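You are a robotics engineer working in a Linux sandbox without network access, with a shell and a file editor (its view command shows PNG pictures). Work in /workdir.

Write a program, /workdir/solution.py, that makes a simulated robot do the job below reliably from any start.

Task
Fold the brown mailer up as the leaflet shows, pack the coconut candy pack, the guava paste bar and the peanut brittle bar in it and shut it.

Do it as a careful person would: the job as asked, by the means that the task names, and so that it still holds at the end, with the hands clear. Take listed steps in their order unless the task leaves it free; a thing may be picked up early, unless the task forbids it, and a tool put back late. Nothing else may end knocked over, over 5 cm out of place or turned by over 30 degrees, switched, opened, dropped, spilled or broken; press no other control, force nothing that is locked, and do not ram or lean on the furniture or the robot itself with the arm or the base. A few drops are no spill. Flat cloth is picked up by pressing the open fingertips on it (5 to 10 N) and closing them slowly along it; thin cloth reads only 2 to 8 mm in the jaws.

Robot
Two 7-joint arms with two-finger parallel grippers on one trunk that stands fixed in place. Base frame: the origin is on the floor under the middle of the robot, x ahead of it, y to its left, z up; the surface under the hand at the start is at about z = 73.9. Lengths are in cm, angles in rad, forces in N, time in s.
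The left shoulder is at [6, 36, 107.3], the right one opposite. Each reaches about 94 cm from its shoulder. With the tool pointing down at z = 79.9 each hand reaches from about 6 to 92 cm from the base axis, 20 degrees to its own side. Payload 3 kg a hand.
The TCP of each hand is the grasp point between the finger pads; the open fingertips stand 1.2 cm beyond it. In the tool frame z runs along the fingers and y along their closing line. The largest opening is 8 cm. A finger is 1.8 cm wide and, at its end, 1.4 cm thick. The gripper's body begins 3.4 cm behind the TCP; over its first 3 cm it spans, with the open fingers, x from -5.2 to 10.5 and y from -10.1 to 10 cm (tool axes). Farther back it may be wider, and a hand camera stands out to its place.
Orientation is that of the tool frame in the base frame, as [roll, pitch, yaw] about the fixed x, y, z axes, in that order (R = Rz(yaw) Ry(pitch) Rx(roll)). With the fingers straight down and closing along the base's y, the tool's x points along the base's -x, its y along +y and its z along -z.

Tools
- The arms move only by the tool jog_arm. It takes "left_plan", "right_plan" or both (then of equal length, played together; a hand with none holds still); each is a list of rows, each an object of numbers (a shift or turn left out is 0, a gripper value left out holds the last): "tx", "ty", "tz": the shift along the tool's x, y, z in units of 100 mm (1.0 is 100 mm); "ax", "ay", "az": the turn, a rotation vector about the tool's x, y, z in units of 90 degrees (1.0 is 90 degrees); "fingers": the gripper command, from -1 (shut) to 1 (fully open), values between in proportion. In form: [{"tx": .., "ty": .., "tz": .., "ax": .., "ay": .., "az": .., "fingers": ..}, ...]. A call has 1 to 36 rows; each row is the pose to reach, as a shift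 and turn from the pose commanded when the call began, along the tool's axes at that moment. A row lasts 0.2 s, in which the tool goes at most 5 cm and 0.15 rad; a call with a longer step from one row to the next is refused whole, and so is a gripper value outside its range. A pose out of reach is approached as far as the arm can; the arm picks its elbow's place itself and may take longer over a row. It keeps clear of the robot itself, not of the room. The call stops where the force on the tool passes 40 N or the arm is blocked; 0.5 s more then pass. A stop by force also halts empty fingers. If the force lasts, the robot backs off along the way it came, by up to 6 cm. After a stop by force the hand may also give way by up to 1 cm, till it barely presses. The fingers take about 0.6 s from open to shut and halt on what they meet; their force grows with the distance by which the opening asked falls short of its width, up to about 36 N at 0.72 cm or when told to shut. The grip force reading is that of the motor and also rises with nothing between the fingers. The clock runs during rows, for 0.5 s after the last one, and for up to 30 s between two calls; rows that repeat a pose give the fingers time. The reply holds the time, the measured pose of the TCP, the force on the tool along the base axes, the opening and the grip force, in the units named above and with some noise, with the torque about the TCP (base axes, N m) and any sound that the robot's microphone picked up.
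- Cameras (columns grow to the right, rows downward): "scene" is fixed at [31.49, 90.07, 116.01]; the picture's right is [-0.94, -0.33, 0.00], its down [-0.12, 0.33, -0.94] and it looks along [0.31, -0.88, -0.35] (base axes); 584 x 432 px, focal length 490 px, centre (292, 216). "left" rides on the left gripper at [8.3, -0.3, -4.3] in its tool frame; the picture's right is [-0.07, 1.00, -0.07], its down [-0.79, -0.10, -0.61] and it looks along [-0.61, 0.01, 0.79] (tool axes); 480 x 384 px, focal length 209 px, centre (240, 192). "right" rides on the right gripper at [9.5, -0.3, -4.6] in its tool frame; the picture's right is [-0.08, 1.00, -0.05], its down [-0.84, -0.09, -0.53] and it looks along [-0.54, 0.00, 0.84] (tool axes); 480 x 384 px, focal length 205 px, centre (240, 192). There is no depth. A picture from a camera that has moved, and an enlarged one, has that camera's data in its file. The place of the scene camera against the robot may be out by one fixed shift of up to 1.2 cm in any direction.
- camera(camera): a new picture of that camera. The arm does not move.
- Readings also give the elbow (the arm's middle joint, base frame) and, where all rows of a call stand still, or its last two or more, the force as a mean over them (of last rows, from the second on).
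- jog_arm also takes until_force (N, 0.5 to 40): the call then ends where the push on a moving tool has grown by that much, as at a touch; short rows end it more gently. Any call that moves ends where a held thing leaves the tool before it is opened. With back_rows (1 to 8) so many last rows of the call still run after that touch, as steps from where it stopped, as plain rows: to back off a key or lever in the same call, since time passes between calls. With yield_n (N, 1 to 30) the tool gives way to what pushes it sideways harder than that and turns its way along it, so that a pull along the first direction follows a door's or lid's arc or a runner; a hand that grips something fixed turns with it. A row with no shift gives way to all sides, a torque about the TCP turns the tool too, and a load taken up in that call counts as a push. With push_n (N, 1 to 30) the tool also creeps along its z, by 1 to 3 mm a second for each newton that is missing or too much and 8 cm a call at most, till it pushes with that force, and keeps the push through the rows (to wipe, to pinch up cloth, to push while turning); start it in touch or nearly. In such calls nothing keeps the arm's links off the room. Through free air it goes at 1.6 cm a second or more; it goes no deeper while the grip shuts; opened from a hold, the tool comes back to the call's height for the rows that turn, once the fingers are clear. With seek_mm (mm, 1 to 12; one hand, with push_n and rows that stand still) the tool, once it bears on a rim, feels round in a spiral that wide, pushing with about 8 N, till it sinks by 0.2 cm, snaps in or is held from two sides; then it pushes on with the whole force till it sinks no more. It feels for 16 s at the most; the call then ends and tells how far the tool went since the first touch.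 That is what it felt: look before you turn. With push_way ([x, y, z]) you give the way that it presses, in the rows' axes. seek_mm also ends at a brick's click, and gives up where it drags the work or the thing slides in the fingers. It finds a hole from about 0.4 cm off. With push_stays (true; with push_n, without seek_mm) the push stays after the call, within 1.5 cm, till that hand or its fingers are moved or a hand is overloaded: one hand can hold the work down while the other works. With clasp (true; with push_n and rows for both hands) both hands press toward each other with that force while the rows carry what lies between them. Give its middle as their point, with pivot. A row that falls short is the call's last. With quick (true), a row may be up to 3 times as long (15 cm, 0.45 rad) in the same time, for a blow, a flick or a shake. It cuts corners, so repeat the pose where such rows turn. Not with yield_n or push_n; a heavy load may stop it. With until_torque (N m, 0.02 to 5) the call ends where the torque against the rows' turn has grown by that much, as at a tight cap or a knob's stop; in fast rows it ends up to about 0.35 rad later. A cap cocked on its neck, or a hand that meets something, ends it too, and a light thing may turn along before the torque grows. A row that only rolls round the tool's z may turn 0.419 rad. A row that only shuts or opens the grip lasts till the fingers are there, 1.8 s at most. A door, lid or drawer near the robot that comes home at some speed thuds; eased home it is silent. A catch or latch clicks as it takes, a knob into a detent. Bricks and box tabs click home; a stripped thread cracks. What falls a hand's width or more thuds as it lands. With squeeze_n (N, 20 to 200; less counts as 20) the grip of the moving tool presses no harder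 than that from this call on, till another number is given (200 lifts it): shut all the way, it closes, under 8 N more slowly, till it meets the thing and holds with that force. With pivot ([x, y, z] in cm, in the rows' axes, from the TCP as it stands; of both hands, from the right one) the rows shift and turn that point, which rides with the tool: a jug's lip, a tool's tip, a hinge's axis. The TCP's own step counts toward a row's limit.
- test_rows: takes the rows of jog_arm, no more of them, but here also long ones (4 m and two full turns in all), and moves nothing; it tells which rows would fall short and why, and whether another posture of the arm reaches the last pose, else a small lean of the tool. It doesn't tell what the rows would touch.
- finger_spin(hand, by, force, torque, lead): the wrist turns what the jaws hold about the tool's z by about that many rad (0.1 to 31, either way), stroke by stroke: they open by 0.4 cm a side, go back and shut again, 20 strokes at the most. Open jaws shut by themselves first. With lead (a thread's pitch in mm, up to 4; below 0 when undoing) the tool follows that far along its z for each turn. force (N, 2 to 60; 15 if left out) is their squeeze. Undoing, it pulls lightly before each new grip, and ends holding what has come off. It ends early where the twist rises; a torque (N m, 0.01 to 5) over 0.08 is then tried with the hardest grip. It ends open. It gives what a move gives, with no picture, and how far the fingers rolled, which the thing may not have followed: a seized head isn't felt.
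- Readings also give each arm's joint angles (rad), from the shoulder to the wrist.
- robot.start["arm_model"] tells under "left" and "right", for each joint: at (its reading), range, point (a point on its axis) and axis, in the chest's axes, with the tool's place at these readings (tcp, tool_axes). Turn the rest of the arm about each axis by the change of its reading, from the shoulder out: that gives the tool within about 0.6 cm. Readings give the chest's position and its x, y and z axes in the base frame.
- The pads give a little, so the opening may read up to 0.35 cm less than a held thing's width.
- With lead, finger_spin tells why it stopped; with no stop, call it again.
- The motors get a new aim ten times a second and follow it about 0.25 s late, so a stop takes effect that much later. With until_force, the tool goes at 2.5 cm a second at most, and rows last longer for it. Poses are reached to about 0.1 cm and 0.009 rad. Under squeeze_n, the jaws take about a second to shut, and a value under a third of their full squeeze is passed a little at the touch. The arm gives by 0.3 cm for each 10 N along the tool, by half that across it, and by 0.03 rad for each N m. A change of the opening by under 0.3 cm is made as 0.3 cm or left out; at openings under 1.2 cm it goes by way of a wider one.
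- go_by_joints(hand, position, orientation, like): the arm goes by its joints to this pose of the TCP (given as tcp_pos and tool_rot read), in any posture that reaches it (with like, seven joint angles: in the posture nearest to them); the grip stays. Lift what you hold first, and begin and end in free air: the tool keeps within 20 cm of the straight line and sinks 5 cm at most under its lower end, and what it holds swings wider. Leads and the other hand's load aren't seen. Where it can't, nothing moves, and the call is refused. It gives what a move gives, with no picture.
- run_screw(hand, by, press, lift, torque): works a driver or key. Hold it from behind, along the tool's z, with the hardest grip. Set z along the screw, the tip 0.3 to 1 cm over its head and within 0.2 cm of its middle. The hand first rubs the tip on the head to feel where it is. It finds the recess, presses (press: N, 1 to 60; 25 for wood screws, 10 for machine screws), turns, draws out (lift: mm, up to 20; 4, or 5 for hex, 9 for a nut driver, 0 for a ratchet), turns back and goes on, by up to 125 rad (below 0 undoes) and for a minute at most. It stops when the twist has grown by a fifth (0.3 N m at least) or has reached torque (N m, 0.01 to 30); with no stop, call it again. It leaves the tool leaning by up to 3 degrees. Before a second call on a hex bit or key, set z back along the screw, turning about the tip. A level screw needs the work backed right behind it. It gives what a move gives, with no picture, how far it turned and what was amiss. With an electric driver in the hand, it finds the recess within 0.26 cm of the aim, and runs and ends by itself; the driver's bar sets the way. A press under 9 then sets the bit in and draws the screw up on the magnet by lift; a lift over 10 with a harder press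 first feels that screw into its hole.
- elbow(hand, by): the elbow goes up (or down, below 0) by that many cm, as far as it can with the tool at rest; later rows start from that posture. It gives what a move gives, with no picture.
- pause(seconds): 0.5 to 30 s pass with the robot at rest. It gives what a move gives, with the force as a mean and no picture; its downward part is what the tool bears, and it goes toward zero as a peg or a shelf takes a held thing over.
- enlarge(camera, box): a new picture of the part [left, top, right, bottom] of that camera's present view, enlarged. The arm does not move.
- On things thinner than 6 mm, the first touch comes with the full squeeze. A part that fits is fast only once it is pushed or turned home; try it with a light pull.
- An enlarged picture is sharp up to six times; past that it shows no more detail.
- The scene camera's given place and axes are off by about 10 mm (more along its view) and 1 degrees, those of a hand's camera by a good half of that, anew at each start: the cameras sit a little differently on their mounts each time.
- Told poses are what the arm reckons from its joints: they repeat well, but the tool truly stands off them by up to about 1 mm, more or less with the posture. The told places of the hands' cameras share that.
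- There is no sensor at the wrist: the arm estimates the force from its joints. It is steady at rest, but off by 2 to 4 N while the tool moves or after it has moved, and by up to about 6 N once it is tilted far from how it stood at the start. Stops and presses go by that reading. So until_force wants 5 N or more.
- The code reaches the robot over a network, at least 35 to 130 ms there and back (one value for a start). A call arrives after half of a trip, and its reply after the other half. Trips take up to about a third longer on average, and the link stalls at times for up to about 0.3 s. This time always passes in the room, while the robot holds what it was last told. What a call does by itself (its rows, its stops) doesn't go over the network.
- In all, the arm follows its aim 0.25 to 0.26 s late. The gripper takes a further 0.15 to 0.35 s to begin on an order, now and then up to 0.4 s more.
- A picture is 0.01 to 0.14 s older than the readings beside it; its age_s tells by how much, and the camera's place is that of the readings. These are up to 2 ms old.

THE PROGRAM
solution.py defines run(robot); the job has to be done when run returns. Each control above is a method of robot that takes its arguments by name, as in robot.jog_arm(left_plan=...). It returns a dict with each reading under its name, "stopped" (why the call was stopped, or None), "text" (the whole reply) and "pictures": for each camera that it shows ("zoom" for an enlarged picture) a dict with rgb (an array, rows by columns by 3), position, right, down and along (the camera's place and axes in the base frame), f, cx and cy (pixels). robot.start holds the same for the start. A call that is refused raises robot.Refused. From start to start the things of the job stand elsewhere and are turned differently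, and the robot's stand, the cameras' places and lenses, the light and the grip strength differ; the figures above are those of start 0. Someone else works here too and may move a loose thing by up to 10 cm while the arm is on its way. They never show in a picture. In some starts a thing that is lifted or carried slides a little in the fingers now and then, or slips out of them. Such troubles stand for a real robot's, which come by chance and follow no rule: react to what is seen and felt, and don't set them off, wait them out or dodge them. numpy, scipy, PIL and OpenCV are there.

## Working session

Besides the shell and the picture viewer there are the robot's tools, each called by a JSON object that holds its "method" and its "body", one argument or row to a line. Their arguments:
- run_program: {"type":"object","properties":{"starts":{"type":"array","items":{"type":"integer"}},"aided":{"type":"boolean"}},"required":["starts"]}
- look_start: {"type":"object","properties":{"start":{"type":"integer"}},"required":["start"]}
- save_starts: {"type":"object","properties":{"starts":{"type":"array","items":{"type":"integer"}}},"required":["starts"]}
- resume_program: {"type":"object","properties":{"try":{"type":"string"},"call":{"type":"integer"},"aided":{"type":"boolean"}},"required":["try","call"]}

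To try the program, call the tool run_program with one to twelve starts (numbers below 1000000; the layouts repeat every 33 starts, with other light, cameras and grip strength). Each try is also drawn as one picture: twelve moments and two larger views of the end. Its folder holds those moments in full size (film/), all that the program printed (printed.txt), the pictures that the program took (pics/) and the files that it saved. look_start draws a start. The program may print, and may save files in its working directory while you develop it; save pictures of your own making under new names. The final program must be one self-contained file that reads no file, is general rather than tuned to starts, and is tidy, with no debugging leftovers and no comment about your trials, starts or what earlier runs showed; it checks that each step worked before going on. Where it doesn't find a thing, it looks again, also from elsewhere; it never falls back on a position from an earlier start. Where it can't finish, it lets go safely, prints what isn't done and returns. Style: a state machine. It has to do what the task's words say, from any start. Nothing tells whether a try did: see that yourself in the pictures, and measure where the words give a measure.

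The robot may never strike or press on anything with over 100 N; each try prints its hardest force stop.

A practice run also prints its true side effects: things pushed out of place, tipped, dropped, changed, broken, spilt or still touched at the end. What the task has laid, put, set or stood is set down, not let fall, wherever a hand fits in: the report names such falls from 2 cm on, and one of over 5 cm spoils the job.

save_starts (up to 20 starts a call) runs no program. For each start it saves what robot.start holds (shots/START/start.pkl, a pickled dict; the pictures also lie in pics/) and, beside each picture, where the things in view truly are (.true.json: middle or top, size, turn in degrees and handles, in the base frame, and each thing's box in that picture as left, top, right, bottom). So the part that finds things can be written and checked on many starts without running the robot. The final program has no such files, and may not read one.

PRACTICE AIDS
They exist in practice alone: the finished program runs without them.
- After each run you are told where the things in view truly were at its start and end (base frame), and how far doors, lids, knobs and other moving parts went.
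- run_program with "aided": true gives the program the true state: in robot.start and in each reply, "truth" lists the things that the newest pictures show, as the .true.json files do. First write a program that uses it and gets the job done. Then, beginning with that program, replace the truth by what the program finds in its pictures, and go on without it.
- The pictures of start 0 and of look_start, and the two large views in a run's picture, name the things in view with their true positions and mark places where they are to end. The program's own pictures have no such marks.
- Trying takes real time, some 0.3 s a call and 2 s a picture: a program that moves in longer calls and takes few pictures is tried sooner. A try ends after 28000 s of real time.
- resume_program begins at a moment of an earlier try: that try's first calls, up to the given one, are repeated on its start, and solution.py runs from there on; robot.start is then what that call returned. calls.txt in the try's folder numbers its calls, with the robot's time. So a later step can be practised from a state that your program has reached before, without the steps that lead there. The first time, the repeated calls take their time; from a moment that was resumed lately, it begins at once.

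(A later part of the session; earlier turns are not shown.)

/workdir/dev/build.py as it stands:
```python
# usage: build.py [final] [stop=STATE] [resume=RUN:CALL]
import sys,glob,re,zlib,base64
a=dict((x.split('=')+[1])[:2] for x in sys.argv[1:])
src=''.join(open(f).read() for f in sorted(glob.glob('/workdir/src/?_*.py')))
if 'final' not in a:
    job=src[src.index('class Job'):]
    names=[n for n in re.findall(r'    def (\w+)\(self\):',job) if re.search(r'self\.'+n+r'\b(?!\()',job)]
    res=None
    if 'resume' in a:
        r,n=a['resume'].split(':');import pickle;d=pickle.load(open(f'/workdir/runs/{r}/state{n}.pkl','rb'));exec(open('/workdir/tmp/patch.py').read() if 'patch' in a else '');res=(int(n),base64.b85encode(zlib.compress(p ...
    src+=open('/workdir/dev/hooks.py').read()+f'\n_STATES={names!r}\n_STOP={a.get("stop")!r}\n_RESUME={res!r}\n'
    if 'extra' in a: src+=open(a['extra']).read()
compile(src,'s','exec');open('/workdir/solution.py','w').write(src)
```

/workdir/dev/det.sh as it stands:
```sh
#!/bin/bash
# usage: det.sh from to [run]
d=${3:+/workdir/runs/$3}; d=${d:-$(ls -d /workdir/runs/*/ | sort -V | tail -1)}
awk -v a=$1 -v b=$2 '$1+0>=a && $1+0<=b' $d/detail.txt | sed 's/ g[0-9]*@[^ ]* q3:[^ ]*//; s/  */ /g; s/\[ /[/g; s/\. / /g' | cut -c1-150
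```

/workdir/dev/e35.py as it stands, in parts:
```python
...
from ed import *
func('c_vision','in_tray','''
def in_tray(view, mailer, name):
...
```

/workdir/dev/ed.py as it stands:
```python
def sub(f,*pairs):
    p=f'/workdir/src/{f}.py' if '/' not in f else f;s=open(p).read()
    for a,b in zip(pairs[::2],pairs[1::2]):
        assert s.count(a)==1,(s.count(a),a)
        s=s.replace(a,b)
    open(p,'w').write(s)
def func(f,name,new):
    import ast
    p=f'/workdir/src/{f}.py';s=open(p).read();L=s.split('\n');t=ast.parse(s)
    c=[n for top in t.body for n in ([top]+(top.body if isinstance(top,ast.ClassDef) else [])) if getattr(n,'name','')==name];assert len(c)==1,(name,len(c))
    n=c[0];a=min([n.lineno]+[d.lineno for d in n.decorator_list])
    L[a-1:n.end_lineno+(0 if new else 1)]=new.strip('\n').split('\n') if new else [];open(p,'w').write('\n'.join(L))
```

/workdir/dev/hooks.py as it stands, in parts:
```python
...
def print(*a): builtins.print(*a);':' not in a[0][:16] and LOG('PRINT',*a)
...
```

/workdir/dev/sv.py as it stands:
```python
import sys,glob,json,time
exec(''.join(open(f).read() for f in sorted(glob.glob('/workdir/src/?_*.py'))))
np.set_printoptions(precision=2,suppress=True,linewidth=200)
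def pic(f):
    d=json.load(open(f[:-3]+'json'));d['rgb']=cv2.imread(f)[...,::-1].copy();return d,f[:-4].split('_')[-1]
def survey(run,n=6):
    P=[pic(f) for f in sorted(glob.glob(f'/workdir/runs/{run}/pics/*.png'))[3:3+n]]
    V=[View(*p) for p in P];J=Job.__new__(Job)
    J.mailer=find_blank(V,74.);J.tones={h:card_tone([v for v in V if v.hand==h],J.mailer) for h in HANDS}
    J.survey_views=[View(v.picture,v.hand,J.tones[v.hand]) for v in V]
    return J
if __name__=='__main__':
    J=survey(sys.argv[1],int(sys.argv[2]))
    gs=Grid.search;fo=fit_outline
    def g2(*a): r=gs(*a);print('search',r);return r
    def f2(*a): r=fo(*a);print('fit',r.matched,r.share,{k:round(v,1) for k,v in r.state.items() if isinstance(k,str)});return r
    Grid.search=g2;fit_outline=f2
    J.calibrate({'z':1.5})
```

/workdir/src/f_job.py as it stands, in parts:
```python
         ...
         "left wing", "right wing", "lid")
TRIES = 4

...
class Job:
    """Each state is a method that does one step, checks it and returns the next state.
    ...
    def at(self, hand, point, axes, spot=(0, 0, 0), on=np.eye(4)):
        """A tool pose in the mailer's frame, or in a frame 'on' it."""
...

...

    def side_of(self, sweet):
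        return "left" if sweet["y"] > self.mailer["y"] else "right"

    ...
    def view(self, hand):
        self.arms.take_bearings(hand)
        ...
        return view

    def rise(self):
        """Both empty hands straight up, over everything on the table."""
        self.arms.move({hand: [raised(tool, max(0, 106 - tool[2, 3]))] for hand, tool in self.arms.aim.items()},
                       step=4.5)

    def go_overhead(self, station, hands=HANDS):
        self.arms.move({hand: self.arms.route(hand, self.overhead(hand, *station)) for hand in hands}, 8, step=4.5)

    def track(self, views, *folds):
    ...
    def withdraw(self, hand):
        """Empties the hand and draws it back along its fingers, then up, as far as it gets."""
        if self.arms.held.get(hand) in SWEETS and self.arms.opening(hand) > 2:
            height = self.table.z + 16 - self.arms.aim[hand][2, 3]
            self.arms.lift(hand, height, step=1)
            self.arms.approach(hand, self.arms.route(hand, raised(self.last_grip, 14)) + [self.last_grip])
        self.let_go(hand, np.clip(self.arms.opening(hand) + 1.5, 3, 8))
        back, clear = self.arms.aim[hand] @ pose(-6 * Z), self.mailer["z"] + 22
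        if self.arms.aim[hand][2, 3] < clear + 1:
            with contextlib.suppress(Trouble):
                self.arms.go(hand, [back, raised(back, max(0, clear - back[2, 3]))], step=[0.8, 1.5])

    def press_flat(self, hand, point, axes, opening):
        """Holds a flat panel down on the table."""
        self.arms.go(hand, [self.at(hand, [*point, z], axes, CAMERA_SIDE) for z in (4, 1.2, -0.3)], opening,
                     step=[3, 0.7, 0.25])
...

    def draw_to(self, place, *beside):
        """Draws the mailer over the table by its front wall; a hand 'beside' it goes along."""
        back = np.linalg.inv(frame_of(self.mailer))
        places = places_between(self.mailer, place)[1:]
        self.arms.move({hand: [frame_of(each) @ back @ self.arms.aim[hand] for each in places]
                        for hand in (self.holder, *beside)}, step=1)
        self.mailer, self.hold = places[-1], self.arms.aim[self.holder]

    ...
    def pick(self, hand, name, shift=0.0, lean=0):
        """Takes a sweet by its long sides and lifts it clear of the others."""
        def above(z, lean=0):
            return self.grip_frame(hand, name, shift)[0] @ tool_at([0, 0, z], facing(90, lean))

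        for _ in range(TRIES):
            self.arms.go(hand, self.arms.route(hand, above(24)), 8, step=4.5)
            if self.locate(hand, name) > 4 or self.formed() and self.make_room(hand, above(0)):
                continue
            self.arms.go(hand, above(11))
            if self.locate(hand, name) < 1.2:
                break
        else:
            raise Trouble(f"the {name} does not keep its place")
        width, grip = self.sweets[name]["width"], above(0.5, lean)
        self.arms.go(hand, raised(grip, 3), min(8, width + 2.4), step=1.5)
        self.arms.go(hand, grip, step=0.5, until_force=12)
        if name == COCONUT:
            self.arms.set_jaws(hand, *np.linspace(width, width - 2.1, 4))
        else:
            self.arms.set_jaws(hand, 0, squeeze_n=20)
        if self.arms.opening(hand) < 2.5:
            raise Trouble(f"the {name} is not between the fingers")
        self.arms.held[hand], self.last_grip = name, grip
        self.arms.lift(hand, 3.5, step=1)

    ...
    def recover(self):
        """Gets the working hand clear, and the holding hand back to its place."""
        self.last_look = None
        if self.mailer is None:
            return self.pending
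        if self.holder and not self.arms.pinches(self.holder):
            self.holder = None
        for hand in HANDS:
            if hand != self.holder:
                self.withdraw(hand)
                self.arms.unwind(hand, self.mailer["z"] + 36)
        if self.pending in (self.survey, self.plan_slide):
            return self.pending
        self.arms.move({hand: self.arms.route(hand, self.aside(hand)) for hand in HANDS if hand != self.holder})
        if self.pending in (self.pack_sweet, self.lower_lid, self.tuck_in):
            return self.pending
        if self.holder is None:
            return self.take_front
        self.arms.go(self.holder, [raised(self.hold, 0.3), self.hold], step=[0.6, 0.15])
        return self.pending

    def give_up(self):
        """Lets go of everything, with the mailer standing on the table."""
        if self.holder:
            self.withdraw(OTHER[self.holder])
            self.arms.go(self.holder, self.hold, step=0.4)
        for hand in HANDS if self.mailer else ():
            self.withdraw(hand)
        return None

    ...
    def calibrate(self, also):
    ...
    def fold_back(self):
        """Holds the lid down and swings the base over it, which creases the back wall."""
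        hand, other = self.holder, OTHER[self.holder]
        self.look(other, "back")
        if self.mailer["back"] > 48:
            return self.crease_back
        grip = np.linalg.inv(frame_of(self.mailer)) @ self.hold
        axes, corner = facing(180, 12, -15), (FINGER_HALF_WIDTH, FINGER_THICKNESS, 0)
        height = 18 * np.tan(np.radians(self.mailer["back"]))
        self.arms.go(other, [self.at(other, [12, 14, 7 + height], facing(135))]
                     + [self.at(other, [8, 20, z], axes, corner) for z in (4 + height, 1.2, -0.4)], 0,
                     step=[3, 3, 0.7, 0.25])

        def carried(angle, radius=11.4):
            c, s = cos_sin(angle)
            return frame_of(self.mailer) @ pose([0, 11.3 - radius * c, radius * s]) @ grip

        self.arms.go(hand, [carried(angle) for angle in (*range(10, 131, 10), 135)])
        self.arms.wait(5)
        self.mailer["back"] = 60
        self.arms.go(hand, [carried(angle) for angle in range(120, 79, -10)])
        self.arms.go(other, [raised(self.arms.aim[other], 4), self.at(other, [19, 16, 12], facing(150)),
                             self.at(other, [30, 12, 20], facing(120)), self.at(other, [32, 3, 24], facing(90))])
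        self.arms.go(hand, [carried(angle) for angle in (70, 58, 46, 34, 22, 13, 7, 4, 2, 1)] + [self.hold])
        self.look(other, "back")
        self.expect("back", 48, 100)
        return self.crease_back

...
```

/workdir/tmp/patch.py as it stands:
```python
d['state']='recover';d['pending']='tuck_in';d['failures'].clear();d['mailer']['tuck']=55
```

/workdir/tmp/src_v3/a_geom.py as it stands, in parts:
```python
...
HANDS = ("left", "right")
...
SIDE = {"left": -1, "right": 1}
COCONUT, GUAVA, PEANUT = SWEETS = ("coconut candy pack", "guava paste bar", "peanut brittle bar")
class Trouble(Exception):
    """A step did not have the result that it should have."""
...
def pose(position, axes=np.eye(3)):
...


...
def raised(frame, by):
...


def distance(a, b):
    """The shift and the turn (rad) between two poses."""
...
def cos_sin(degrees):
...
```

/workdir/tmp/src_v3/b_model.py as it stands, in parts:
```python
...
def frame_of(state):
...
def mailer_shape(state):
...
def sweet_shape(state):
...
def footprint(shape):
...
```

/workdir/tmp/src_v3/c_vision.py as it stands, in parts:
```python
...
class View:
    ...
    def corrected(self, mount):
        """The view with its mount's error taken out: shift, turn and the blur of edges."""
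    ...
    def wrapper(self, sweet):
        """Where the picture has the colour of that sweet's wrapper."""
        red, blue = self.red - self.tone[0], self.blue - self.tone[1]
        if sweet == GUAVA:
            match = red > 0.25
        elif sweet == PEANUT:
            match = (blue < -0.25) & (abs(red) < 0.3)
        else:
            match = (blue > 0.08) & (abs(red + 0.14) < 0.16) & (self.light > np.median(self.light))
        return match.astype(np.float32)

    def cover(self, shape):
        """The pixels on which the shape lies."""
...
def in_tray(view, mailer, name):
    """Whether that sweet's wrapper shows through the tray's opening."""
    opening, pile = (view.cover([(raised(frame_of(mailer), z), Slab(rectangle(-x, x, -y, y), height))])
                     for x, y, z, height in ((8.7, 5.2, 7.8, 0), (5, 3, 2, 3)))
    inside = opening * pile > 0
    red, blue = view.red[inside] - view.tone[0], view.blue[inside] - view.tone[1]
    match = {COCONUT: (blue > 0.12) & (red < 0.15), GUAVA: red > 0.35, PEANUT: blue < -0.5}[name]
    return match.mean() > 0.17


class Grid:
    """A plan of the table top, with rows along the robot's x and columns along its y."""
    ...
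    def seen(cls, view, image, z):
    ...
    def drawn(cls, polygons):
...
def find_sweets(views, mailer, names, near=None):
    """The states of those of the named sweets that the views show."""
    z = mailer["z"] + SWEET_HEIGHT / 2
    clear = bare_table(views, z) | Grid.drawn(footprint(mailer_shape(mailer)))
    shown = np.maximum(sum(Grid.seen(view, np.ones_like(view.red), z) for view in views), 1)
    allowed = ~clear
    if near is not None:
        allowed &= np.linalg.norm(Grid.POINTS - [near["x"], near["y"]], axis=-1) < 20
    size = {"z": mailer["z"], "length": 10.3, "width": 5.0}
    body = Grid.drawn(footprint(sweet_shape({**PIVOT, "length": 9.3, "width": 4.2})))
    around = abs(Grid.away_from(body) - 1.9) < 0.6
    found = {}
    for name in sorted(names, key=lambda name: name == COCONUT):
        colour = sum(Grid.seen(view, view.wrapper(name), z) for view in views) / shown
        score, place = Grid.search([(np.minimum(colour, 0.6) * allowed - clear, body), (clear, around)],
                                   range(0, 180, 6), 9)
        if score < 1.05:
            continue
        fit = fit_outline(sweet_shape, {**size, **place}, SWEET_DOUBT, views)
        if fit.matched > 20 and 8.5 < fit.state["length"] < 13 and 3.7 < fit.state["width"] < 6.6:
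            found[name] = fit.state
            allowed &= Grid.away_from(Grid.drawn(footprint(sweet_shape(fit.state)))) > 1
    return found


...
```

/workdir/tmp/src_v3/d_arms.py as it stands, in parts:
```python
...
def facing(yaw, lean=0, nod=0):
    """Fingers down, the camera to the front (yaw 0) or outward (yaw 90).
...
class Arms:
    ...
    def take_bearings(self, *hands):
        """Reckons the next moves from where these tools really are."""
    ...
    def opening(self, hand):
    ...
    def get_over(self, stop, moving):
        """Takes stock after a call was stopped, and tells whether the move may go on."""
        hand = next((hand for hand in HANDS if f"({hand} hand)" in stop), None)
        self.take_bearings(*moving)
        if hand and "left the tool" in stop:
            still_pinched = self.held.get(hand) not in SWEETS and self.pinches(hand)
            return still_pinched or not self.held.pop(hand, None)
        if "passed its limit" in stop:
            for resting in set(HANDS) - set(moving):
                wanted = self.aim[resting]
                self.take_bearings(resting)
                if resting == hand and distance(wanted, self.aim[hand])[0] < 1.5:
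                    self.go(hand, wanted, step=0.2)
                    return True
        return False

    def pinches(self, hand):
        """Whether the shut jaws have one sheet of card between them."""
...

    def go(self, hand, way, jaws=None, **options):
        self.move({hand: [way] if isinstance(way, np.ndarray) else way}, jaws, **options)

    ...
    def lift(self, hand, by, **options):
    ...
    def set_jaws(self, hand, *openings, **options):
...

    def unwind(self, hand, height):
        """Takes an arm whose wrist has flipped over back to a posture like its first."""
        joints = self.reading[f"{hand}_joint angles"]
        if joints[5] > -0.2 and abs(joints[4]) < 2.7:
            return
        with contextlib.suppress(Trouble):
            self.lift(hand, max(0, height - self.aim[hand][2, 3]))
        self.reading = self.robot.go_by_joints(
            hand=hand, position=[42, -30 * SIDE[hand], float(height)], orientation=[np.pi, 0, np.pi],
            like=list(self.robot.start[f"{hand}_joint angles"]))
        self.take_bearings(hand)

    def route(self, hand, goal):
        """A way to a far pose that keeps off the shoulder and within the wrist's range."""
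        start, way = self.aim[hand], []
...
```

```bash
cd /workdir && cat > tmp/e.py <<'EOF'
exec(open('/workdir/dev/ed.py').read())
sub('c_vision','match = red > 0.25','match = (red > 0) & (red + blue > 0.25)',
 'match = (blue < -0.25) & (abs(red) < 0.3)','match = (blue < -0.13) & (abs(red) < 0.3)',
 '(abs(red + 0.14) < 0.16)','(abs(red + 0.15) < 0.15)',
 'GUAVA: red > 0.35, PEANUT: blue < -0.5','GUAVA: (red > 0.35) | (red + blue > 0.35),\n             PEANUT: blue < -0.5',
 '''    shown = np.maximum(sum(Grid.seen(view, np.ones_like(view.red), z) for view in views), 1)
''','''    unhidden = [np.float32(1 - view.cover(mailer_shape(mailer))) for view in views]
    shown = np.maximum(sum(Grid.seen(view, part, z) for view, part in zip(views, unhidden)), 1)
''','''sum(Grid.seen(view, view.wrapper(name), z) for view in views) / shown''','''sum(Grid.seen(view, view.wrapper(name) * part, z) for view, part in zip(views, unhidden)) / shown''')
sub('d_arms','''            still_pinched = self.held.get(hand) not in SWEETS and self.pinches(hand)
            return still_pinched or not self.held.pop(hand, None)
''','''            still_held = self.carries(hand) if self.held.get(hand) in SWEETS else self.pinches(hand)
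            return still_held or not self.held.pop(hand, None)
''','''    def go(self, hand, way''','''    def carries(self, hand):
        """Whether the jaws press on something as wide as a sweet."""
        return self.opening(hand) > 2 and self.reading[f"{hand}_grip_force"] > 0.8

    def go(self, hand, way''')
func('d_arms','unwind','''
    def unwind(self, hand, height):
        """Takes an arm whose wrist has flipped or whose elbow has swung round back to a posture like its first."""
        joints = self.reading[f"{hand}_joint angles"]
        if abs(joints[2]) < 0.7 and abs(joints[4]) < 2.7 and joints[5] > -0.2:
            return
        with contextlib.suppress(Trouble):
            self.lift(hand, max(0, height - self.aim[hand][2, 3]), step=4.5)
        with contextlib.suppress(self.robot.Refused):
            self.reading = self.robot.go_by_joints(
                hand=hand, position=[42, -30 * SIDE[hand], float(height)], orientation=[np.pi, 0, np.pi],
                like=[0, -0.3, 0, 2.3, 0, 1.1, 0])
        self.take_bearings(hand)
''')
sub('f_job','''in SWEETS and self.arms.opening(hand) > 2:''','''in SWEETS and self.arms.carries(hand):''',
'''        if self.arms.opening(hand) < 2.5:''','''        if not self.arms.carries(hand):''',
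'''                       step=4.5)

    def go_overhead''','''                       step=4.5)
        for hand in HANDS:
            self.arms.unwind(hand, 114)

    def go_overhead''',
'self.arms.unwind(hand, self.mailer["z"] + 36)','self.arms.unwind(hand, 114)',
'''    def side_of(self''','''    def carried(self, angle):
        """Where the holding hand is when it has swung the base up round the back crease."""
        c, s = cos_sin(angle)
        return pose(frame_of(self.mailer)[:3, :3] @ [0, 11.35 * (1 - c), 11.4 * s]) @ self.hold

    def side_of(self''',
'''    def draw_to(self''','''    def lower_base(self, lowest=0):
        """The holding hand swings the base back down from wherever it has got to."""
        way = [self.carried(angle) for angle in SWING[::-1] if angle >= lowest]
        nearest = np.argmin([distance(tool, self.arms.aim[self.holder])[0] for tool in way])
        self.arms.go(self.holder, way[nearest:])

    def draw_to(self''',
'TRIES = 4','SWING = (0, 1, 2, 4, 7, 13, 22, 34, 46, 58, 70, 80, 90, 100, 110, 120, 130, 135)\nTRIES = 4',
'''        self.arms.go(self.holder, [raised(self.hold, 0.3), self.hold], step=[0.6, 0.15])
''','''        self.lower_base()
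''','''            self.arms.go(self.holder, self.hold, step=0.4)
''','''            self.lower_base()
''',
'''        grip = np.linalg.inv(frame_of(self.mailer)) @ self.hold
''','',
'''

        def carried(angle, radius=11.4):
            c, s = cos_sin(angle)
            return frame_of(self.mailer) @ pose([0, 11.3 - radius * c, radius * s]) @ grip

        self.arms.go(hand, [carried(angle) for angle in (*range(10, 131, 10), 135)])
''','''
        with contextlib.suppress(Trouble):
            self.arms.go(hand, [self.carried(angle) for angle in SWING[4:]])
        if not self.arms.pinches(hand):
            raise Trouble("the front wall has slipped out of the fingers")
''','''        self.arms.go(hand, [carried(angle) for angle in range(120, 79, -10)])
''','''        self.lower_base(80)
''','''        self.arms.go(hand, [carried(angle) for angle in (70, 58, 46, 34, 22, 13, 7, 4, 2, 1)] + [self.hold])
''','''        self.lower_base()
''')
EOF
python3 tmp/e.py; python3 dev/sv.py 100_start59 6 2>&1 | sed 's/np.float64//g' | grep -v "^  "; python3 dev/build.py
```

```text
fit 1265 0.9921568627450981 {'x': (54.3), 'y': (-10.7), 'yaw': (126.2), 'z': (74.4)}
search (np.float32(1.0012817), {'x': (48.5), 'y': (18.5), 'yaw': 132.0})
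search (np.float32(1.6020081), {'x': (48.5), 'y': (18.5), 'yaw': 132.0})
fit 330 0.9939759036144579 {'z': (74.4), 'length': (10.5), 'width': (4.9), 'x': (48.5), 'y': (18.6), 'yaw': (136.1)}
search (np.float32(1.5927705), {'x': (46.5), 'y': (-53.0), 'yaw': 30.0})
fit 158 0.8777777777777778 {'z': (74.4), 'length': (10.4), 'width': (5.0), 'x': (46.6), 'y': (-52.7), 'yaw': (26.8)}
Traceback (most recent call last):
Trouble: not all the sweets are to be seen
```

{"method": "run_program", "body": {
  "starts": [59,62],
  "aided": true
}}

```text
start 59: the program ran to its end; ended at 82 s after 66 calls; force stops 0; side effects: none; picture: runs/101_start59/film.png
truly, at the start (base frame, cm): brown mailer middle [54.3, -10.6, 74.5], turned 126.0 degrees; coconut candy pack middle [46.6, -52.5, 75.2]; brown mailer inside top [54.0, -10.9, 74.7], turned 126.0 degrees; guava paste bar middle [21.7, -60.8, 75.2], turned -123.0 degrees; peanut brittle bar middle [48.5, 18.6, 75.2], turned 136.0 degrees; leaflet middle [88.5, 5.0, 87.6], turned -97.0 degrees; brown mailer left lid wing middle [46.1, -30.9, 74.5], turned to 0.0 degrees (shut 90.0, open 0.0); brown mailer front wall middle [61.9, -5.1, 74.5], turned to 0.0 degrees (shut 90.0, open 0.0); brown mailer right front ear middle [54.7, 4.5, 74.5], turned to -0.0 degrees (shut 90.0, open 0.0); brown mailer left back ear middle [53.9, -25.8, 74.5], turned to 0.0 degrees (shut 90.0, open 0.0); brown mailer tuck flap middle [32.1, -26.9, 74.5], turned to -0.0 degrees (shut 90.0, open 0.0); brown mailer lid middle [39.2, -21.6, 74.5], turned to -0.0 degrees (shut 90.0, open 0.0); brown mailer left front ear middle [68.9, -14.9, 74.5], turned to -0.0 degrees (shut 90.0, open 0.0); brown mailer right outer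 wall middle [46.3, 0.3, 74.5], turned to -0.0 degrees (shut 90.0, open 0.0); brown mailer back wall middle [46.7, -16.2, 74.5], turned to -0.0 degrees (shut 90.0, open 0.0); brown mailer left wall top middle [64.7, -24.9, 74.5], turned to 0.0 degrees (shut 90.0, open 0.0)
truly, at the end (base frame, cm): brown mailer middle [54.3, -10.6, 74.5], turned 126.0 degrees; coconut candy pack middle [46.6, -52.5, 75.2]; brown mailer inside top [54.0, -10.9, 74.7], turned 126.0 degrees; guava paste bar middle [21.7, -60.8, 75.2], turned -123.0 degrees; peanut brittle bar middle [48.5, 18.6, 75.2], turned 136.0 degrees
truly, parts that move: brown mailer left lid wing turns from 90 (shut) to 0 (open) degrees: 0 at the start, 0 to 0 on the way, 0 at the end; brown mailer front wall turns from 90 (shut) to 0 (open) degrees: 0 at the start, 0 to 0 on the way, 0 at the end; brown mailer right front ear turns from 90 (shut) to 0 (open) degrees: -0 at the start, -0 to -0 on the way, -0 at the end; brown mailer left back ear turns from 90 (shut) to 0 (open) degrees: 0 at the start, 0 to 0 on the way, 0 at the end; brown mailer tuck flap turns from 90 (shut) to 0 (open) degrees: -0 at the start, -0 to -0 on the way, -0 at the end; brown mailer lid turns from 90 (shut) to 0 (open) degrees: -0 at the start, -0 to -0 on the way, -0 at the end; brown mailer left front ear turns from 90 (shut) to 0 (open) degrees: -0 at the start, -0 to -0 on the way, -0 at the end; brown mailer right outer wall turns from 90 (shut) to 0 (open) degrees: -0 at the start, -0 to -0 on the way, -0 at the end
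survey: not all the sweets are to be seen
survey: not all the sweets are to be seen
survey: not all the sweets are to be seen
survey: not all the sweets are to be seen
Not done: back wall, left ears, right ears, left wall, right wall, coconut candy pack, guava paste bar, peanut brittle bar, left wing, right wing, lid.

start 62: the program ran to its end; ended at 551 s after 250 calls; force stops 3, the hardest at 53 N; side effects: none; picture: runs/101_start62/film.png
truly, at the start (base frame, cm): brown mailer middle [54.1, -3.7, 75.0], turned 22.0 degrees; coconut candy pack middle [51.2, -33.4, 75.7]; brown mailer inside top [54.0, -3.4, 75.1], turned 22.0 degrees; guava paste bar middle [50.8, -43.3, 75.7], turned 84.0 degrees; peanut brittle bar middle [39.0, 43.9, 75.6], turned 153.0 degrees; brown mailer right back ear middle [61.7, 9.4, 75.0], turned to 0.0 degrees (shut 90.0, open 0.0); brown mailer right lid wing middle [57.7, 17.8, 75.0], turned to 0.0 degrees (shut 90.0, open 0.0); brown mailer right wall top middle [70.5, 3.0, 75.0], turned to 0.0 degrees (shut 90.0, open 0.0); brown mailer right outer wall middle [66.7, 1.5, 75.0], turned to -0.0 degrees (shut 90.0, open 0.0); brown mailer right inner wall middle [74.2, 4.6, 75.0], turned to 0.0 degrees (shut 90.0, open 0.0); brown mailer back wall middle [50.5, 5.0, 75.0], turned to -0.0 degrees (shut 90.0, open 0.0); brown mailer lid middle [47.0, 13.5, 75.0], turned to -0.0 degrees (shut 90.0, open 0.0); brown mailer right front ear middle [68.8, -7.7, 75.0], turned to -0.0 degrees (shut 90.0, open 0.0); leaflet middle [84.2, 33.2, 88.1], turned -96.0 degrees; brown mailer tuck flap middle [43.6, 21.7, 75.0], turned to -0.0 degrees (shut 90.0, open 0.0); brown mailer left front ear middle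 [46.6, -16.9, 75.0], turned to -0.0 degrees (shut 90.0, open 0.0)
truly, at the end (base frame, cm): brown mailer middle [46.5, -2.4, 75.0], turned -96.0 degrees; coconut candy pack middle [63.9, -36.6, 75.7]; brown mailer inside top [46.9, -2.5, 75.1], turned -96.0 degrees; guava paste bar middle [51.0, -46.0, 75.7], turned 81.0 degrees; peanut brittle bar middle [39.0, 43.9, 75.6], turned 153.0 degrees; brown mailer tuck flap middle [53.7, -3.2, 96.8], turned to 0.0 degrees (shut 90.0, open 0.0); brown mailer left front ear middle [41.7, 7.8, 79.4], turned to 87.0 degrees (shut 90.0, open 0.0); brown mailer right lid wing middle [51.7, -14.6, 87.9], turned to 0.6 degrees (shut 90.0, open 0.0); brown mailer left lid wing middle [54.3, 8.3, 87.9], turned to 0.4 degrees (shut 90.0, open 0.0); brown mailer lid middle [53.0, -3.2, 87.9], turned to -0.1 degrees (shut 90.0, open 0.0); brown mailer front wall middle [38.6, -1.6, 77.9], turned to 51.7 degrees (shut 90.0, open 0.0); brown mailer right inner wall middle [45.2, -14.0, 82.2], turned to 64.0 degrees (shut 90.0, open 0.0); brown mailer left back ear middle [50.9, 6.6, 78.8], turned to 90.2 degrees (shut 90.0, open 0.0); brown mailer right wall top middle [44.9, -17.5, 80.6], turned to 50.8 degrees (shut 90.0, open 0.0); brown mailer right front ear middle [39.6, -11.4, 79.4], turned to 86.1 degrees (shut 90.0, open 0.0); brown mailer left outer wall middle [48.0, 11.1, 75.0], turned to 0.0 degrees (shut 90.0, open 0.0)
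truly, parts that move: brown mailer right back ear turns from 90 (shut) to 0 (open) degrees: 0 at the start, -70.7 to 154 on the way, 87 at the end; brown mailer right lid wing turns from 90 (shut) to 0 (open) degrees: 0 at the start, 0 to 0.6 on the way, 0.6 at the end; brown mailer right wall top turns from 90 (shut) to 0 (open) degrees: 0 at the start, -0.1 to 89.3 on the way, 50.8 at the end; brown mailer right outer wall turns from 90 (shut) to 0 (open) degrees: -0 at the start, -2 to 90.4 on the way, 44.5 at the end; brown mailer right inner wall turns from 90 (shut) to 0 (open) degrees: 0 at the start, 0 to 111.5 on the way, 64 at the end; brown mailer back wall turns from 90 (shut) to 0 (open) degrees: -0 at the start, -0 to 160.1 on the way, 86.1 at the end; brown mailer lid turns from 90 (shut) to 0 (open) degrees: -0 at the start, -0.4 to 3.3 on the way, -0.1 at the end; brown mailer right front ear turns from 90 (shut) to 0 (open) degrees: -0 at the start, -0 to 149.3 on the way, 86.1 at the end
fold_wall: the right wall stands at 51 degrees
fold_wall: stopped in row 7 (right hand): the force on the tool passed its limit at 49 N (the readings are from after the stop); the commanded pose is now the measured one
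fold_wall: stopped in row 7 (right hand): the force on the tool passed its limit at 53 N (the readings are from after the stop); the commanded pose is now the measured one
fold_wall: stopped in row 7 (right hand): the force on the tool passed its limit at 50 N (the readings are from after the stop); the commanded pose is now the measured one
Not done: left wall, right wall, coconut candy pack, guava paste bar, peanut brittle bar, left wing, right wing, lid.
```

```bash
cd /workdir && bash dev/brief.sh 2
```

```text
== /workdir/runs/101_start59/
survey#0 
   TROUBLE 10 survey>calibrate not all the sweets are to be seen
 recover#10 survey#12 
   TROUBLE 28 survey>calibrate not all the sweets are to be seen
 recover#28 survey#30 
   TROUBLE 46 survey>calibrate not all the sweets are to be seen
 recover#46 survey#48 
   TROUBLE 64 survey>calibrate not all the sweets are to be seen
 give_up#64 END#66 t82 real69
== /workdir/runs/101_start62/
survey#0 feel_table#10 plan_slide#26 park_sweet#30 plan_slide#42 park_sweet#46 plan_slide#58 slide_blank#62 plan_slide#69 slide_blank#75 plan_slide#82 slide_blank#88 lift_front#95 draw_to_work#106 fold_back#112 (b59|BW60) crease_back#120 (b98 f46|LBE-37 lid2 RBE-37) take_front#134{press_flat:17,crease_back:33,let_go:17,look:17} fold_ears#150 (b90 lfe-0 lbe-37) (b88 lfe88 lbe88|BW90 LFE87 lid-0) fold_ears#166 (b88 rfe-0 rbe-35|LBE90) (b89 rfe86 rbe90|RFE86) fold_wall#187 
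   ! 198 roll_wall {'stopped': 'stopped in row 1 (right hand): the held thing left the tool; the commanded pose is now the measured one'}
 (b83 rw51|BW84 RIW65 RWT47) 
   TROUBLE 209 fold_wall>expect the right wall stands at 51 degrees
 recover#209{gap:(16.7,193),seat_wall:33} fold_wall#213 (b84 rw51) 
   ! 219 roll_wall {'stopped': 'stopped in row 7 (right hand): the force on the tool passed its limit at 49 N (the readings are from after the stop); the commanded pose is now the measured one'}
   TROUBLE 219 fold_wall>roll_wall>go>move stopped in row 7 (right hand): the force on the tool passed its limit at 49 N (the readings are from after the stop); the commanded pose is now the measured one RBE=89 RIW=58 ROW=50 RWT=5
 recover#219 fold_wall#225 (b84 rw48|RIW60 RWT51) 
   ! 231 roll_wall {'stopped': 'stopped in row 7 (right hand): the force on the tool passed its limit at 53 N (the readings are from after the stop); the commanded pose is now the measured one'}
   TROUBLE 231 fold_wall>roll_wall>go>move stopped in row 7 (right hand): the force on the tool passed its limit at 53 N (the readings are from after the stop); the commanded pose is now the measured one BW=86 RIW=58 ROW=49 RWT=60
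 recover#231 fold_wall#237 (b85 rw47|RIW62 RWT51) 
   ! 243 roll_wall {'stopped': 'stopped in row 7 (right hand): the force on the tool passed its limit at 50 N (the readings are from after the stop); the commanded pose is now the measured one'}
   TROUBLE 243 fold_wall>roll_wall>go>move stopped in row 7 (right hand): the force on the tool passed its limit at 50 N (the readings are from after the stop); the commanded pose is now the measured one RBE=88 RIW=60 ROW=46 RWT=5
 give_up#243 
work [ 44  -2 -90] [ 34.87  -3.5  -90.  ] left
 END#250 t551 real910
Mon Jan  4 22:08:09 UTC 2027
```

```bash
cd /workdir && cat > tmp/t4.py <<'EOF'
__name__='x';exec(open('/workdir/dev/sv.py').read())
J=survey('100_start59')
try: J.calibrate({'z':1.5})
except Trouble: pass
V=[v.corrected(J.mounts[v.hand]) for v in J.survey_views]
b=Grid.drawn(footprint(sweet_shape(dict(x=21.7,y=-60.8,z=74.4,yaw=-123,length=9.3,width=4.2))))
for v in V: print(v.hand,*[round(float(Grid.seen(v,im,75.2)[b].mean()),2) for im in (np.ones_like(v.red),v.table,v.wrapper(GUAVA),np.float32(v.cover(mailer_shape(J.mailer))))])
EOF
python3 tmp/t4.py; bash dev/det.sh 134 150 101_start62;  bash dev/det.sh 166 172 101_start62; bash dev/det.sh 186 209 101_start62; grep -n "fit#18[0-9]" runs/101_start62/log.txt
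```

```text
left 0.0 0.0 0.0 0.0
right 1.0 0.85 0.08 0.0
left 1.0 0.0 1.0 0.0
right 0.0 0.0 0.0 0.0
left 0.0 0.0 0.0 0.0
right 1.0 0.0 0.89 0.0
135 take_front L[-7.4 -9.7 3.1]F[-1 1 0]w5.39 rF[-2 -3 16] [-0.10 0.02 -0.0 0.1]
136 take_front L[-7.4 -8.4 4 ]F[-1 0 -1]w5.39 rF[-1 -3 16] [-0.09 0.02 -0.0 0.1]
137 pinch L[-7.4 -8.3 4 ]F[-2 0 0]w1.3 rF[-2 -3 17] FW=51 [-0.09 0.02 -0.0 0.1]
138 pinch L[-7.4 -8.3 4 ]F[-2 0 0]w0.29 rF[-2 -3 17] FW=55 [-0.09 0.02 -0.0 0.1]
139 take_front lF[-2 0 0] R[24.1 -3.9 14.1]F[-2 -1 0]w4.0 BW=95 [-0.08 0.10 -0.0 0.1]
140 stand_front_up L[-7.5 -5.7 5.2]F[1 -1 0]w0.29 rF[-1 0 1] BW=92 FW=88 [-0.07 -0.02 0.1 -0.2 t1]
141 set_down L[-7.4 -5.7 4.9]F[2 0 2]w0.29 rF[-1 -1 1] FW=90 [0.01 -0.01 -0.0 -0.2]
142 set_down L[-7.4 -5.6 4.9]F[1 -2 10]w0.29 rF[-1 -1 1] [0.01 -0.01 -0.0 -0.2]
143 set_down L[-7.4 -5.6 4.9]F[2 0 1]w0.29 rF[-1 -1 1] [0.01 -0.01 -0.0 -0.2]
144 look lF[2 0 1] R[18 -3 21.1]F[1 -1 -1]w8.0 [0.03 -0.02 -0.0 -0.3]
146 pinch_rim lF[2 -1 2] R[6.8 -5.6 5.1]F[0 2 2]w2.96 [-0.11 -0.02 -0.0 0.1]
147 pinch lF[2 -1 2] R[6.8 -5.6 5.1]F[0 2 2]w1.25 [-0.11 -0.03 -0.0 0.1]
148 pinch lF[2 0 2] R[6.8 -5.7 5.1]F[0 1 2]w0.29 [-0.12 -0.00 -0.0 0.3]
149 let_go L[-7.5 -5.8 4.9]F[1 -1 0]w2.99 rF[0 2 2] [-0.08 0.11 -0.0 -0.1]
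150 free L[-18 -6.9 15 ]F[2 1 -1]w2.99 rF[0 2 1] [-0.08 0.15 -0.0 -0.1]
167 pinch_rim L[-6.8 -5.7 5.1]F[0 -1 0]w3.02 rF[-2 2 1] LBE=90 [-0.06 -0.00 -0.0 0.0]
168 pinch L[-6.8 -5.7 5.1]F[0 -1 1]w1.33 rF[-2 2 1] [-0.06 -0.00 -0.0 0.0]
169 pinch L[-6.8 -5.7 5.1]F[1 -1 0]w0.29 rF[-1 3 2] [-0.06 -0.02 -0.0 -0.1]
170 let_go lF[0 -1 1] R[6.9 -5.7 5.1]F[-1 2 0]w2.99 [-0.06 0.04 -0.0 0.1 t1]
171 free lF[0 -1 1] R[18.1 -7 14.9]F[-2 -2 1]w2.99 [-0.09 0.04 -0.0 0.1 t1]
172 look lF[1 0 0] R[18 -3 21.]F[-2 1 0]w8.0 [-0.09 0.04 -0.0 0.1 t1]
186 look lF[1 0 0] R[18 -3 21.]F[-1 0 0]w7.95 [0.06 0.01 -0.0 -0.1 t1]
188 raise_wall lF[0 -1 0] R[27.5 -3.7 1.2]F[-1 1 3]w0.0 [0.04 -0.10 -0.0 0.1 t1]
189 raise_wall L[-6.8 -2.3 9.8]F[0 0 -1]w0.29 rF[-1 1 2] BW=83 FW=88 [0.02 0.54 2.6 -0.0 t28]
190 raise_wall lF[-1 0 0] R[24.1 -3.7 1.2]F[2 2 -1]w0.0 [-0.03 0.57 2.6 0.0 t28]
191 raise_wall L[-6.7 -5.8 5.2]F[-3 0 2]w0.29 R[23.4 -3.7 3.8]F[1 1 -3]w0.0 RIW=8 ROW=14 RWT=8 [0.10 -0.05 0.1 0.3 t1]
192 raise_wall lF[-1 0 0] R[6.5 -1.1 8.8]F[2 1 1]w0.0 RBE=90 RFE=90 RIW=11 ROW=90 RWT=67 [0.05 -0.05 -0.0 0.0 t1]
193 roll_wall lF[0 -1 -1] R[6.5 -1 8.7]F[0 1 2]w2.0 RWT=72 [0.11 -0.13 -0.0 -0.0 t1]
194 roll_wall lF[1 -1 0] R[7.6 -1 8.7]F[0 -2 2]w4.0 [0.11 -0.05 -0.0 -0.0 t1]
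195 roll_wall lF[2 -1 0] R[8.4 -1 8.7]F[-2 0 3]w5.6 RWT=74 [0.13 -0.05 -0.0 -0.0 t1]
196 roll_wall lF[1 -1 0] R[7.5 -1.1 3.9]F[-1 -1 4]w5.6 RIW=45 RWT=87 [0.13 -0.12 -0.0 -0.1 t1]
197 roll_wall lF[-3 -1 2] R[8.1 -1 3.7]F[2 0 0]w3.83 RIW=57 RWT=88 [-0.03 -0.12 -0.0 -0.1 t1]
198 roll_wall lF[0 -1 0] R[8.7 -1 3.8]F[-2 -1 2]w2.73 BW=84 RIW=68 [0.03 -0.12 -0.0 -0.1 t1]
199 roll_wall lF[-1 -1 0] R[8.6 -1 3.8]F[1 0 2]w2.75 [-0.05 -0.12 -0.0 -0.1 t1]
200 roll_wall lF[-1 -1 0] R[9 -1 3.8]F[0 0 3]w2.09 RIW=79 RWT=86 [0.01 -0.12 -0.0 -0.1 t1]
201 roll_wall lF[-2 -1 -1] R[9.1 -1 3.8]F[2 0 5]w1.71 RFE=92 RIW=93 RWT=76 [-0.07 -0.08 -0.0 0.2 t1]
202 roll_wall lF[-7 -1 -2] R[9.2 -0.9 3.9]F[6 0 4]w0.93 RFE=90 RIW=112 RWT=68 [-0.27 -0.02 -0.0 0.4]
203 roll_wall lF[-1 -1 0] R[9.5 -1 3.8]F[1 0 2]w0.93 RIW=108 RWT=72 [-0.03 -0.08 -0.0 0.0]
204 roll_wall lF[0 0 1] R[9.5 -1 3.8]F[-1 0 1]w3.02 RIW=110 RWT=69 [0.03 -0.12 0.1 -0.1 t1]
205 seat_wall lF[0 1 -3] R[9.4 -1 3.4]F[3 -9 32]w3.02 [-0.03 -0.02 -0.0 0.0]
206 seat_wall lF[0 1 -3] rF[2 -7 31] [-0.05 0.00 -0.0 0.2]
207 seat_wall lF[0 0 1] R[12.9 -4.1 15 ]F[-1 0 0]w3.02 [0.03 -0.08 -0.0 0.0 t1]
208 look lF[0 0 0] R[17.9 -3.1 21 ]F[-1 -1 -1]w7.95 RIW=65 RWT=47 [0.02 -0.09 0.1 0.0 t1]
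38:   fit#187r 130 0.67 [0.06 0.01 -0.0 -0.1 t1] -> [0.02 -0.11 -0.0 0.0 t1] back=89 r front ear=86 r back ear=90 | RFE=86 
```

```bash
cd /workdir && bash dev/det.sh 161 181 098_start5 | cut -c1-120; bash dev/det.sh 198 208 098_start5| cut -c1-120; grep -n "click\|fit#1[5-8][0-9]\|fit#20\|fit#10[0-9]" runs/098_start5/log.txt | cut -c1-200; grep -o "^[0-9]* [a-z_]* .*BW=[0-9]*" runs/098_start5/detail.txt | awk '{print $1,$2,$NF}' | tr '\n' ';'; echo; grep -o "^[0-9]* [a-z_]* .*BW=[0-9]*" runs/101_start62/detail.txt | awk '{print $1,$2,$NF}' | tr '\n' ';'
```

```text
161 raise_wall L[-6.8 -2.4 9.8]F[0 0 -1]w0.3 rF[1 1 -1] BW=82 FW=88 [0.08 0.56 2.7 0.1 t28]
162 raise_wall lF[-1 -2 1] R[24.1 -3.6 1.2]F[3 2 -3]w0.0 ROW=2 [0.02 0.58 2.6 0.2 t28]
163 raise_wall L[-6.7 -5.8 5.2]F[0 0 1]w0.3 R[23.3 -3.7 3.8]F[3 1 -3]w0.0 RIW=8 ROW=14 RWT=9 [0.07 -0.00 0.1 0.5 t1]
164 raise_wall lF[-1 0 -1] R[6.5 -1.1 8.8]F[3 0 1]w0.0 FW=89 RBE=90 RFE=90 RIW=13 ROW=90 RWT=66 [0.03 0.00 -0.0 0.3]
165 roll_wall lF[0 0 -1] R[6.6 -1.1 8.7]F[1 0 0]w2.0 RIW=15 RWT=68 [0.08 -0.00 -0.0 0.4]
166 roll_wall lF[0 0 -1] R[7.6 -1.1 8.7]F[0 1 2]w3.96 RWT=69 [0.08 -0.03 -0.0 0.2]
167 roll_wall lF[3 0 0] R[8.3 -1.1 8.7]F[-2 1 0]w5.57 RIW=13 [0.13 -0.06 -0.0 0.1]
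168 roll_wall lF[1 1 0] R[7.4 -1 3.9]F[0 0 1]w5.57 RIW=51 RWT=80 [0.14 -0.05 -0.0 0.2]
169 roll_wall lF[-2 -1 0] R[8.1 -1.2 3.8]F[2 1 -1]w4.05 RIW=62 RWT=82 [0.01 -0.11 -0.0 0.1]
170 roll_wall lF[-3 -1 0] R[8.6 -1.1 3.8]F[2 2 -1]w2.88 BW=83 RIW=71 RWT=85 [0.04 -0.06 -0.0 0.2]
171 roll_wall lF[0 1 1] R[9 -1 4.]F[-1 2 0]w2.07 RIW=87 ROW=89 RWT=79 [-0.07 0.02 0.1 0.3 t1]
172 roll_wall lF[1 1 -1] R[9.1 -0.9 3.8]F[1 0 2]w2.0 [-0.13 0.03 -0.0 0.5]
173 roll_wall lF[0 1 -2] R[9 -1 3.8]F[1 2 2]w2.0 [-0.14 -0.01 -0.0 0.1]
174 roll_wall lF[-3 1 0] R[9.1 -1 3.8]F[2 1 0]w1.5 RIW=102 ROW=90 RWT=71 [-0.21 0.00 -0.0 0.2]
175 roll_wall lF[-8 -3 1] R[9.2 -1 3.9]F[7 4 0]w0.92 RIW=112 RWT=67 [-0.36 0.00 -0.0 0.2]
176 roll_wall lF[1 -1 -1] R[9.4 -1 3.8]F[0 1 0]w0.92 RIW=107 RWT=73 [-0.10 -0.04 -0.0 0.1]
177 roll_wall lF[2 -1 0] R[9.4 -1 3.8]F[0 1 0]w3.01 [-0.10 -0.02 -0.0 0.1]
178 seat_wall lF[2 0 -2] R[9.5 -1 3.1]F[-1 -7 26]w3.01 BW=88 RIW=90 RWT=90 [-0.15 0.03 -0.0 0.4]
179 seat_wall lF[3 1 -2] rF[-1 -7 26] [-0.15 0.03 -0.0 0.4]
180 seat_wall lF[1 0 0] R[12.9 -4 15 ]F[1 0 0]w3.01 [-0.12 -0.06 -0.0 0.2]
181 look lF[3 0 -1] R[18 -3 21.]F[-2 0 -1]w8.0 [-0.12 -0.06 -0.0 0.2]
198 roll_wall L[-7.5 -1 3.7]F[3 1 0]w5.61 rF[0 0 -2] LIW=32 LOW=90 LWT=100 [-0.03 -0.03 -0.0 -0.2]
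199 roll_wall L[-8.1 -1 3.6]F[0 2 1]w4.03 rF[1 0 -1] LIW=45 [-0.04 -0.08 -0.0 -0.2]
200 roll_wall L[-8.6 -0.9 3.6]F[0 1 0]w2.85 rF[2 2 -1] LIW=56 [-0.01 -0.04 -0.0 -0.2]
201 roll_wall L[-9 -1 3.7]F[2 2 2]w2.25 rF[-1 0 -2] LIW=67 LWT=95 [-0.10 -0.10 -0.0 0.1]
202 roll_wall L[-9.1 -0.9 3.8]F[1 1 4]w1.93 rF[0 1 -2] LIW=81 LWT=85 [-0.05 -0.03 -0.0 -0.2]
203 roll_wall L[-9.1 -0.9 3.8]F[0 1 5]w1.93 rF[1 2 -3] [-0.05 -0.03 -0.0 -0.2]
204 roll_wall L[-9.6 -1 3.7]F[1 0 0]w0.94 rF[0 1 -1] LIW=98 LWT=82 [-0.03 -0.06 -0.0 -0.2]
205 roll_wall L[-9.6 -1 3.7]F[1 1 -1]w3.04 rF[-1 0 -1] [-0.04 -0.08 -0.0 -0.2]
206 seat_wall L[-9.4 -0.9 3.1]F[-2 -3 20]w3.04 rF[1 1 -4] FW=90 LIW=90 LWT=90 [-0.04 -0.08 -0.0 -0.2]
207 seat_wall lF[-2 -3 20] rF[1 1 -4] [-0.04 -0.08 -0.0 -0.2]
208 seat_wall L[-13 -4 14.8]F[2 1 -1]w3.04 rF[1 0 0] [-0.05 -0.11 -0.0 0.0]
22:   fit#106l 153 0.75 [0.14 0.02 -0.0 0.3] -> [0.05 -0.01 -0.0 0.0] back=98 front=47 | LBE=-35 lid=2 RBE=-35 
30:   fit#159r 140 0.69 [0.10 -0.05 -0.0 0.1 t1] -> [0.11 -0.07 -0.0 0.0 t1] back=89 r front ear=88 r back ear=88 | RFE=87 RLW=1 
34:   ! 178 seat_wall {'heard': 'click, click'}
35:   fit#182r 125 0.67 [-0.12 -0.08 -0.0 0.2] -> [-0.03 -0.03 -0.0 0.3] back=88 r wall=90 | RFE=90 
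37:   fit#189l 163 0.73 [0.00 -0.14 -0.0 -0.0] -> [0.05 -0.02 -0.0 -0.3] back=87 l wall=2 | RBE=90 RIW=90 ROW=90 RWT=89 
38:   ! 204 roll_wall {'heard': 'click, click'}
79 draw_to BW=1;80 set_down BW=0;86 fold_back BW=131;88 fold_back BW=77;89 fold_back BW=78;90 fold_back BW=60;fit#92r 183 BW=60;99 crease_back BW=130;101 crease_back BW=151;102 crease_back BW=160;103 crease_back BW=96;111 take_front BW=95;112 stand_front_up BW=92;fit#117r 138 BW=91;119 pinch BW=90;fit#124l 182 BW=90;131 fold_back_ear BW=89;132 fold_back_ear BW=90;139 pinch_rim BW=89;fit#145r 136 BW=89;153 fold_back_ear BW=91;154 fold_back_ear BW=92;157 fold_back_ear BW=90;161 raise_wall BW=82;170 roll_wall BW=83;178 seat_wall BW=88;209 look BW=89;214 tip_lid_back BW=88;216 tip_lid_back BW=89;
114 fold_back BW=131;116 lower_base BW=77;117 fold_back BW=79;118 lower_base BW=60;fit#120r 173 BW=60;127 crease_back BW=130;128 crease_back BW=132;129 crease_back BW=152;130 crease_back BW=160;131 crease_back BW=97;139 take_front BW=95;140 stand_front_up BW=92;fit#145r 141 BW=92;154 fold_front_ear BW=91;158 fold_back_ear BW=96;159 fold_back_ear BW=89;160 fold_back_ear BW=90;fit#166l 186 BW=90;179 fold_back_ear BW=92;180 fold_back_ear BW=88;181 fold_back_ear BW=91;189 raise_wall BW=83;198 roll_wall BW=84;fit#209r 129 BW=84;231 roll_wall BW=86;TROUBLE 231 BW=86;
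```

```bash
cd /workdir && cat > tmp/x3.py <<'EOF'

def _fw(self):
    hand='right';A=self.arms;A.take_bearings(hand)
    def astride(x, width, z, lean=0): return self.at(hand, [x, -1, z], facing(0, lean), (0, -width / 2, 0))
    A.go(hand, astride(10,1.9,3.8,-3),1.4)
    A.set_jaws(hand,0,squeeze_n=20)
    A.go(hand,astride(9.97,1,3.8),step=.15)
    for z in (3.5,3.2,2.9,2.6,2.3):
        with contextlib.suppress(Trouble): A.go(hand,astride(9.97,1,z),step=.15)
    A.set_jaws(hand,3,squeeze_n=200)
Job.fold_wall=_fw
EOF
python3 dev/build.py resume=101_start62:187 extra=tmp/x3.py
```

```text
(no output)
```

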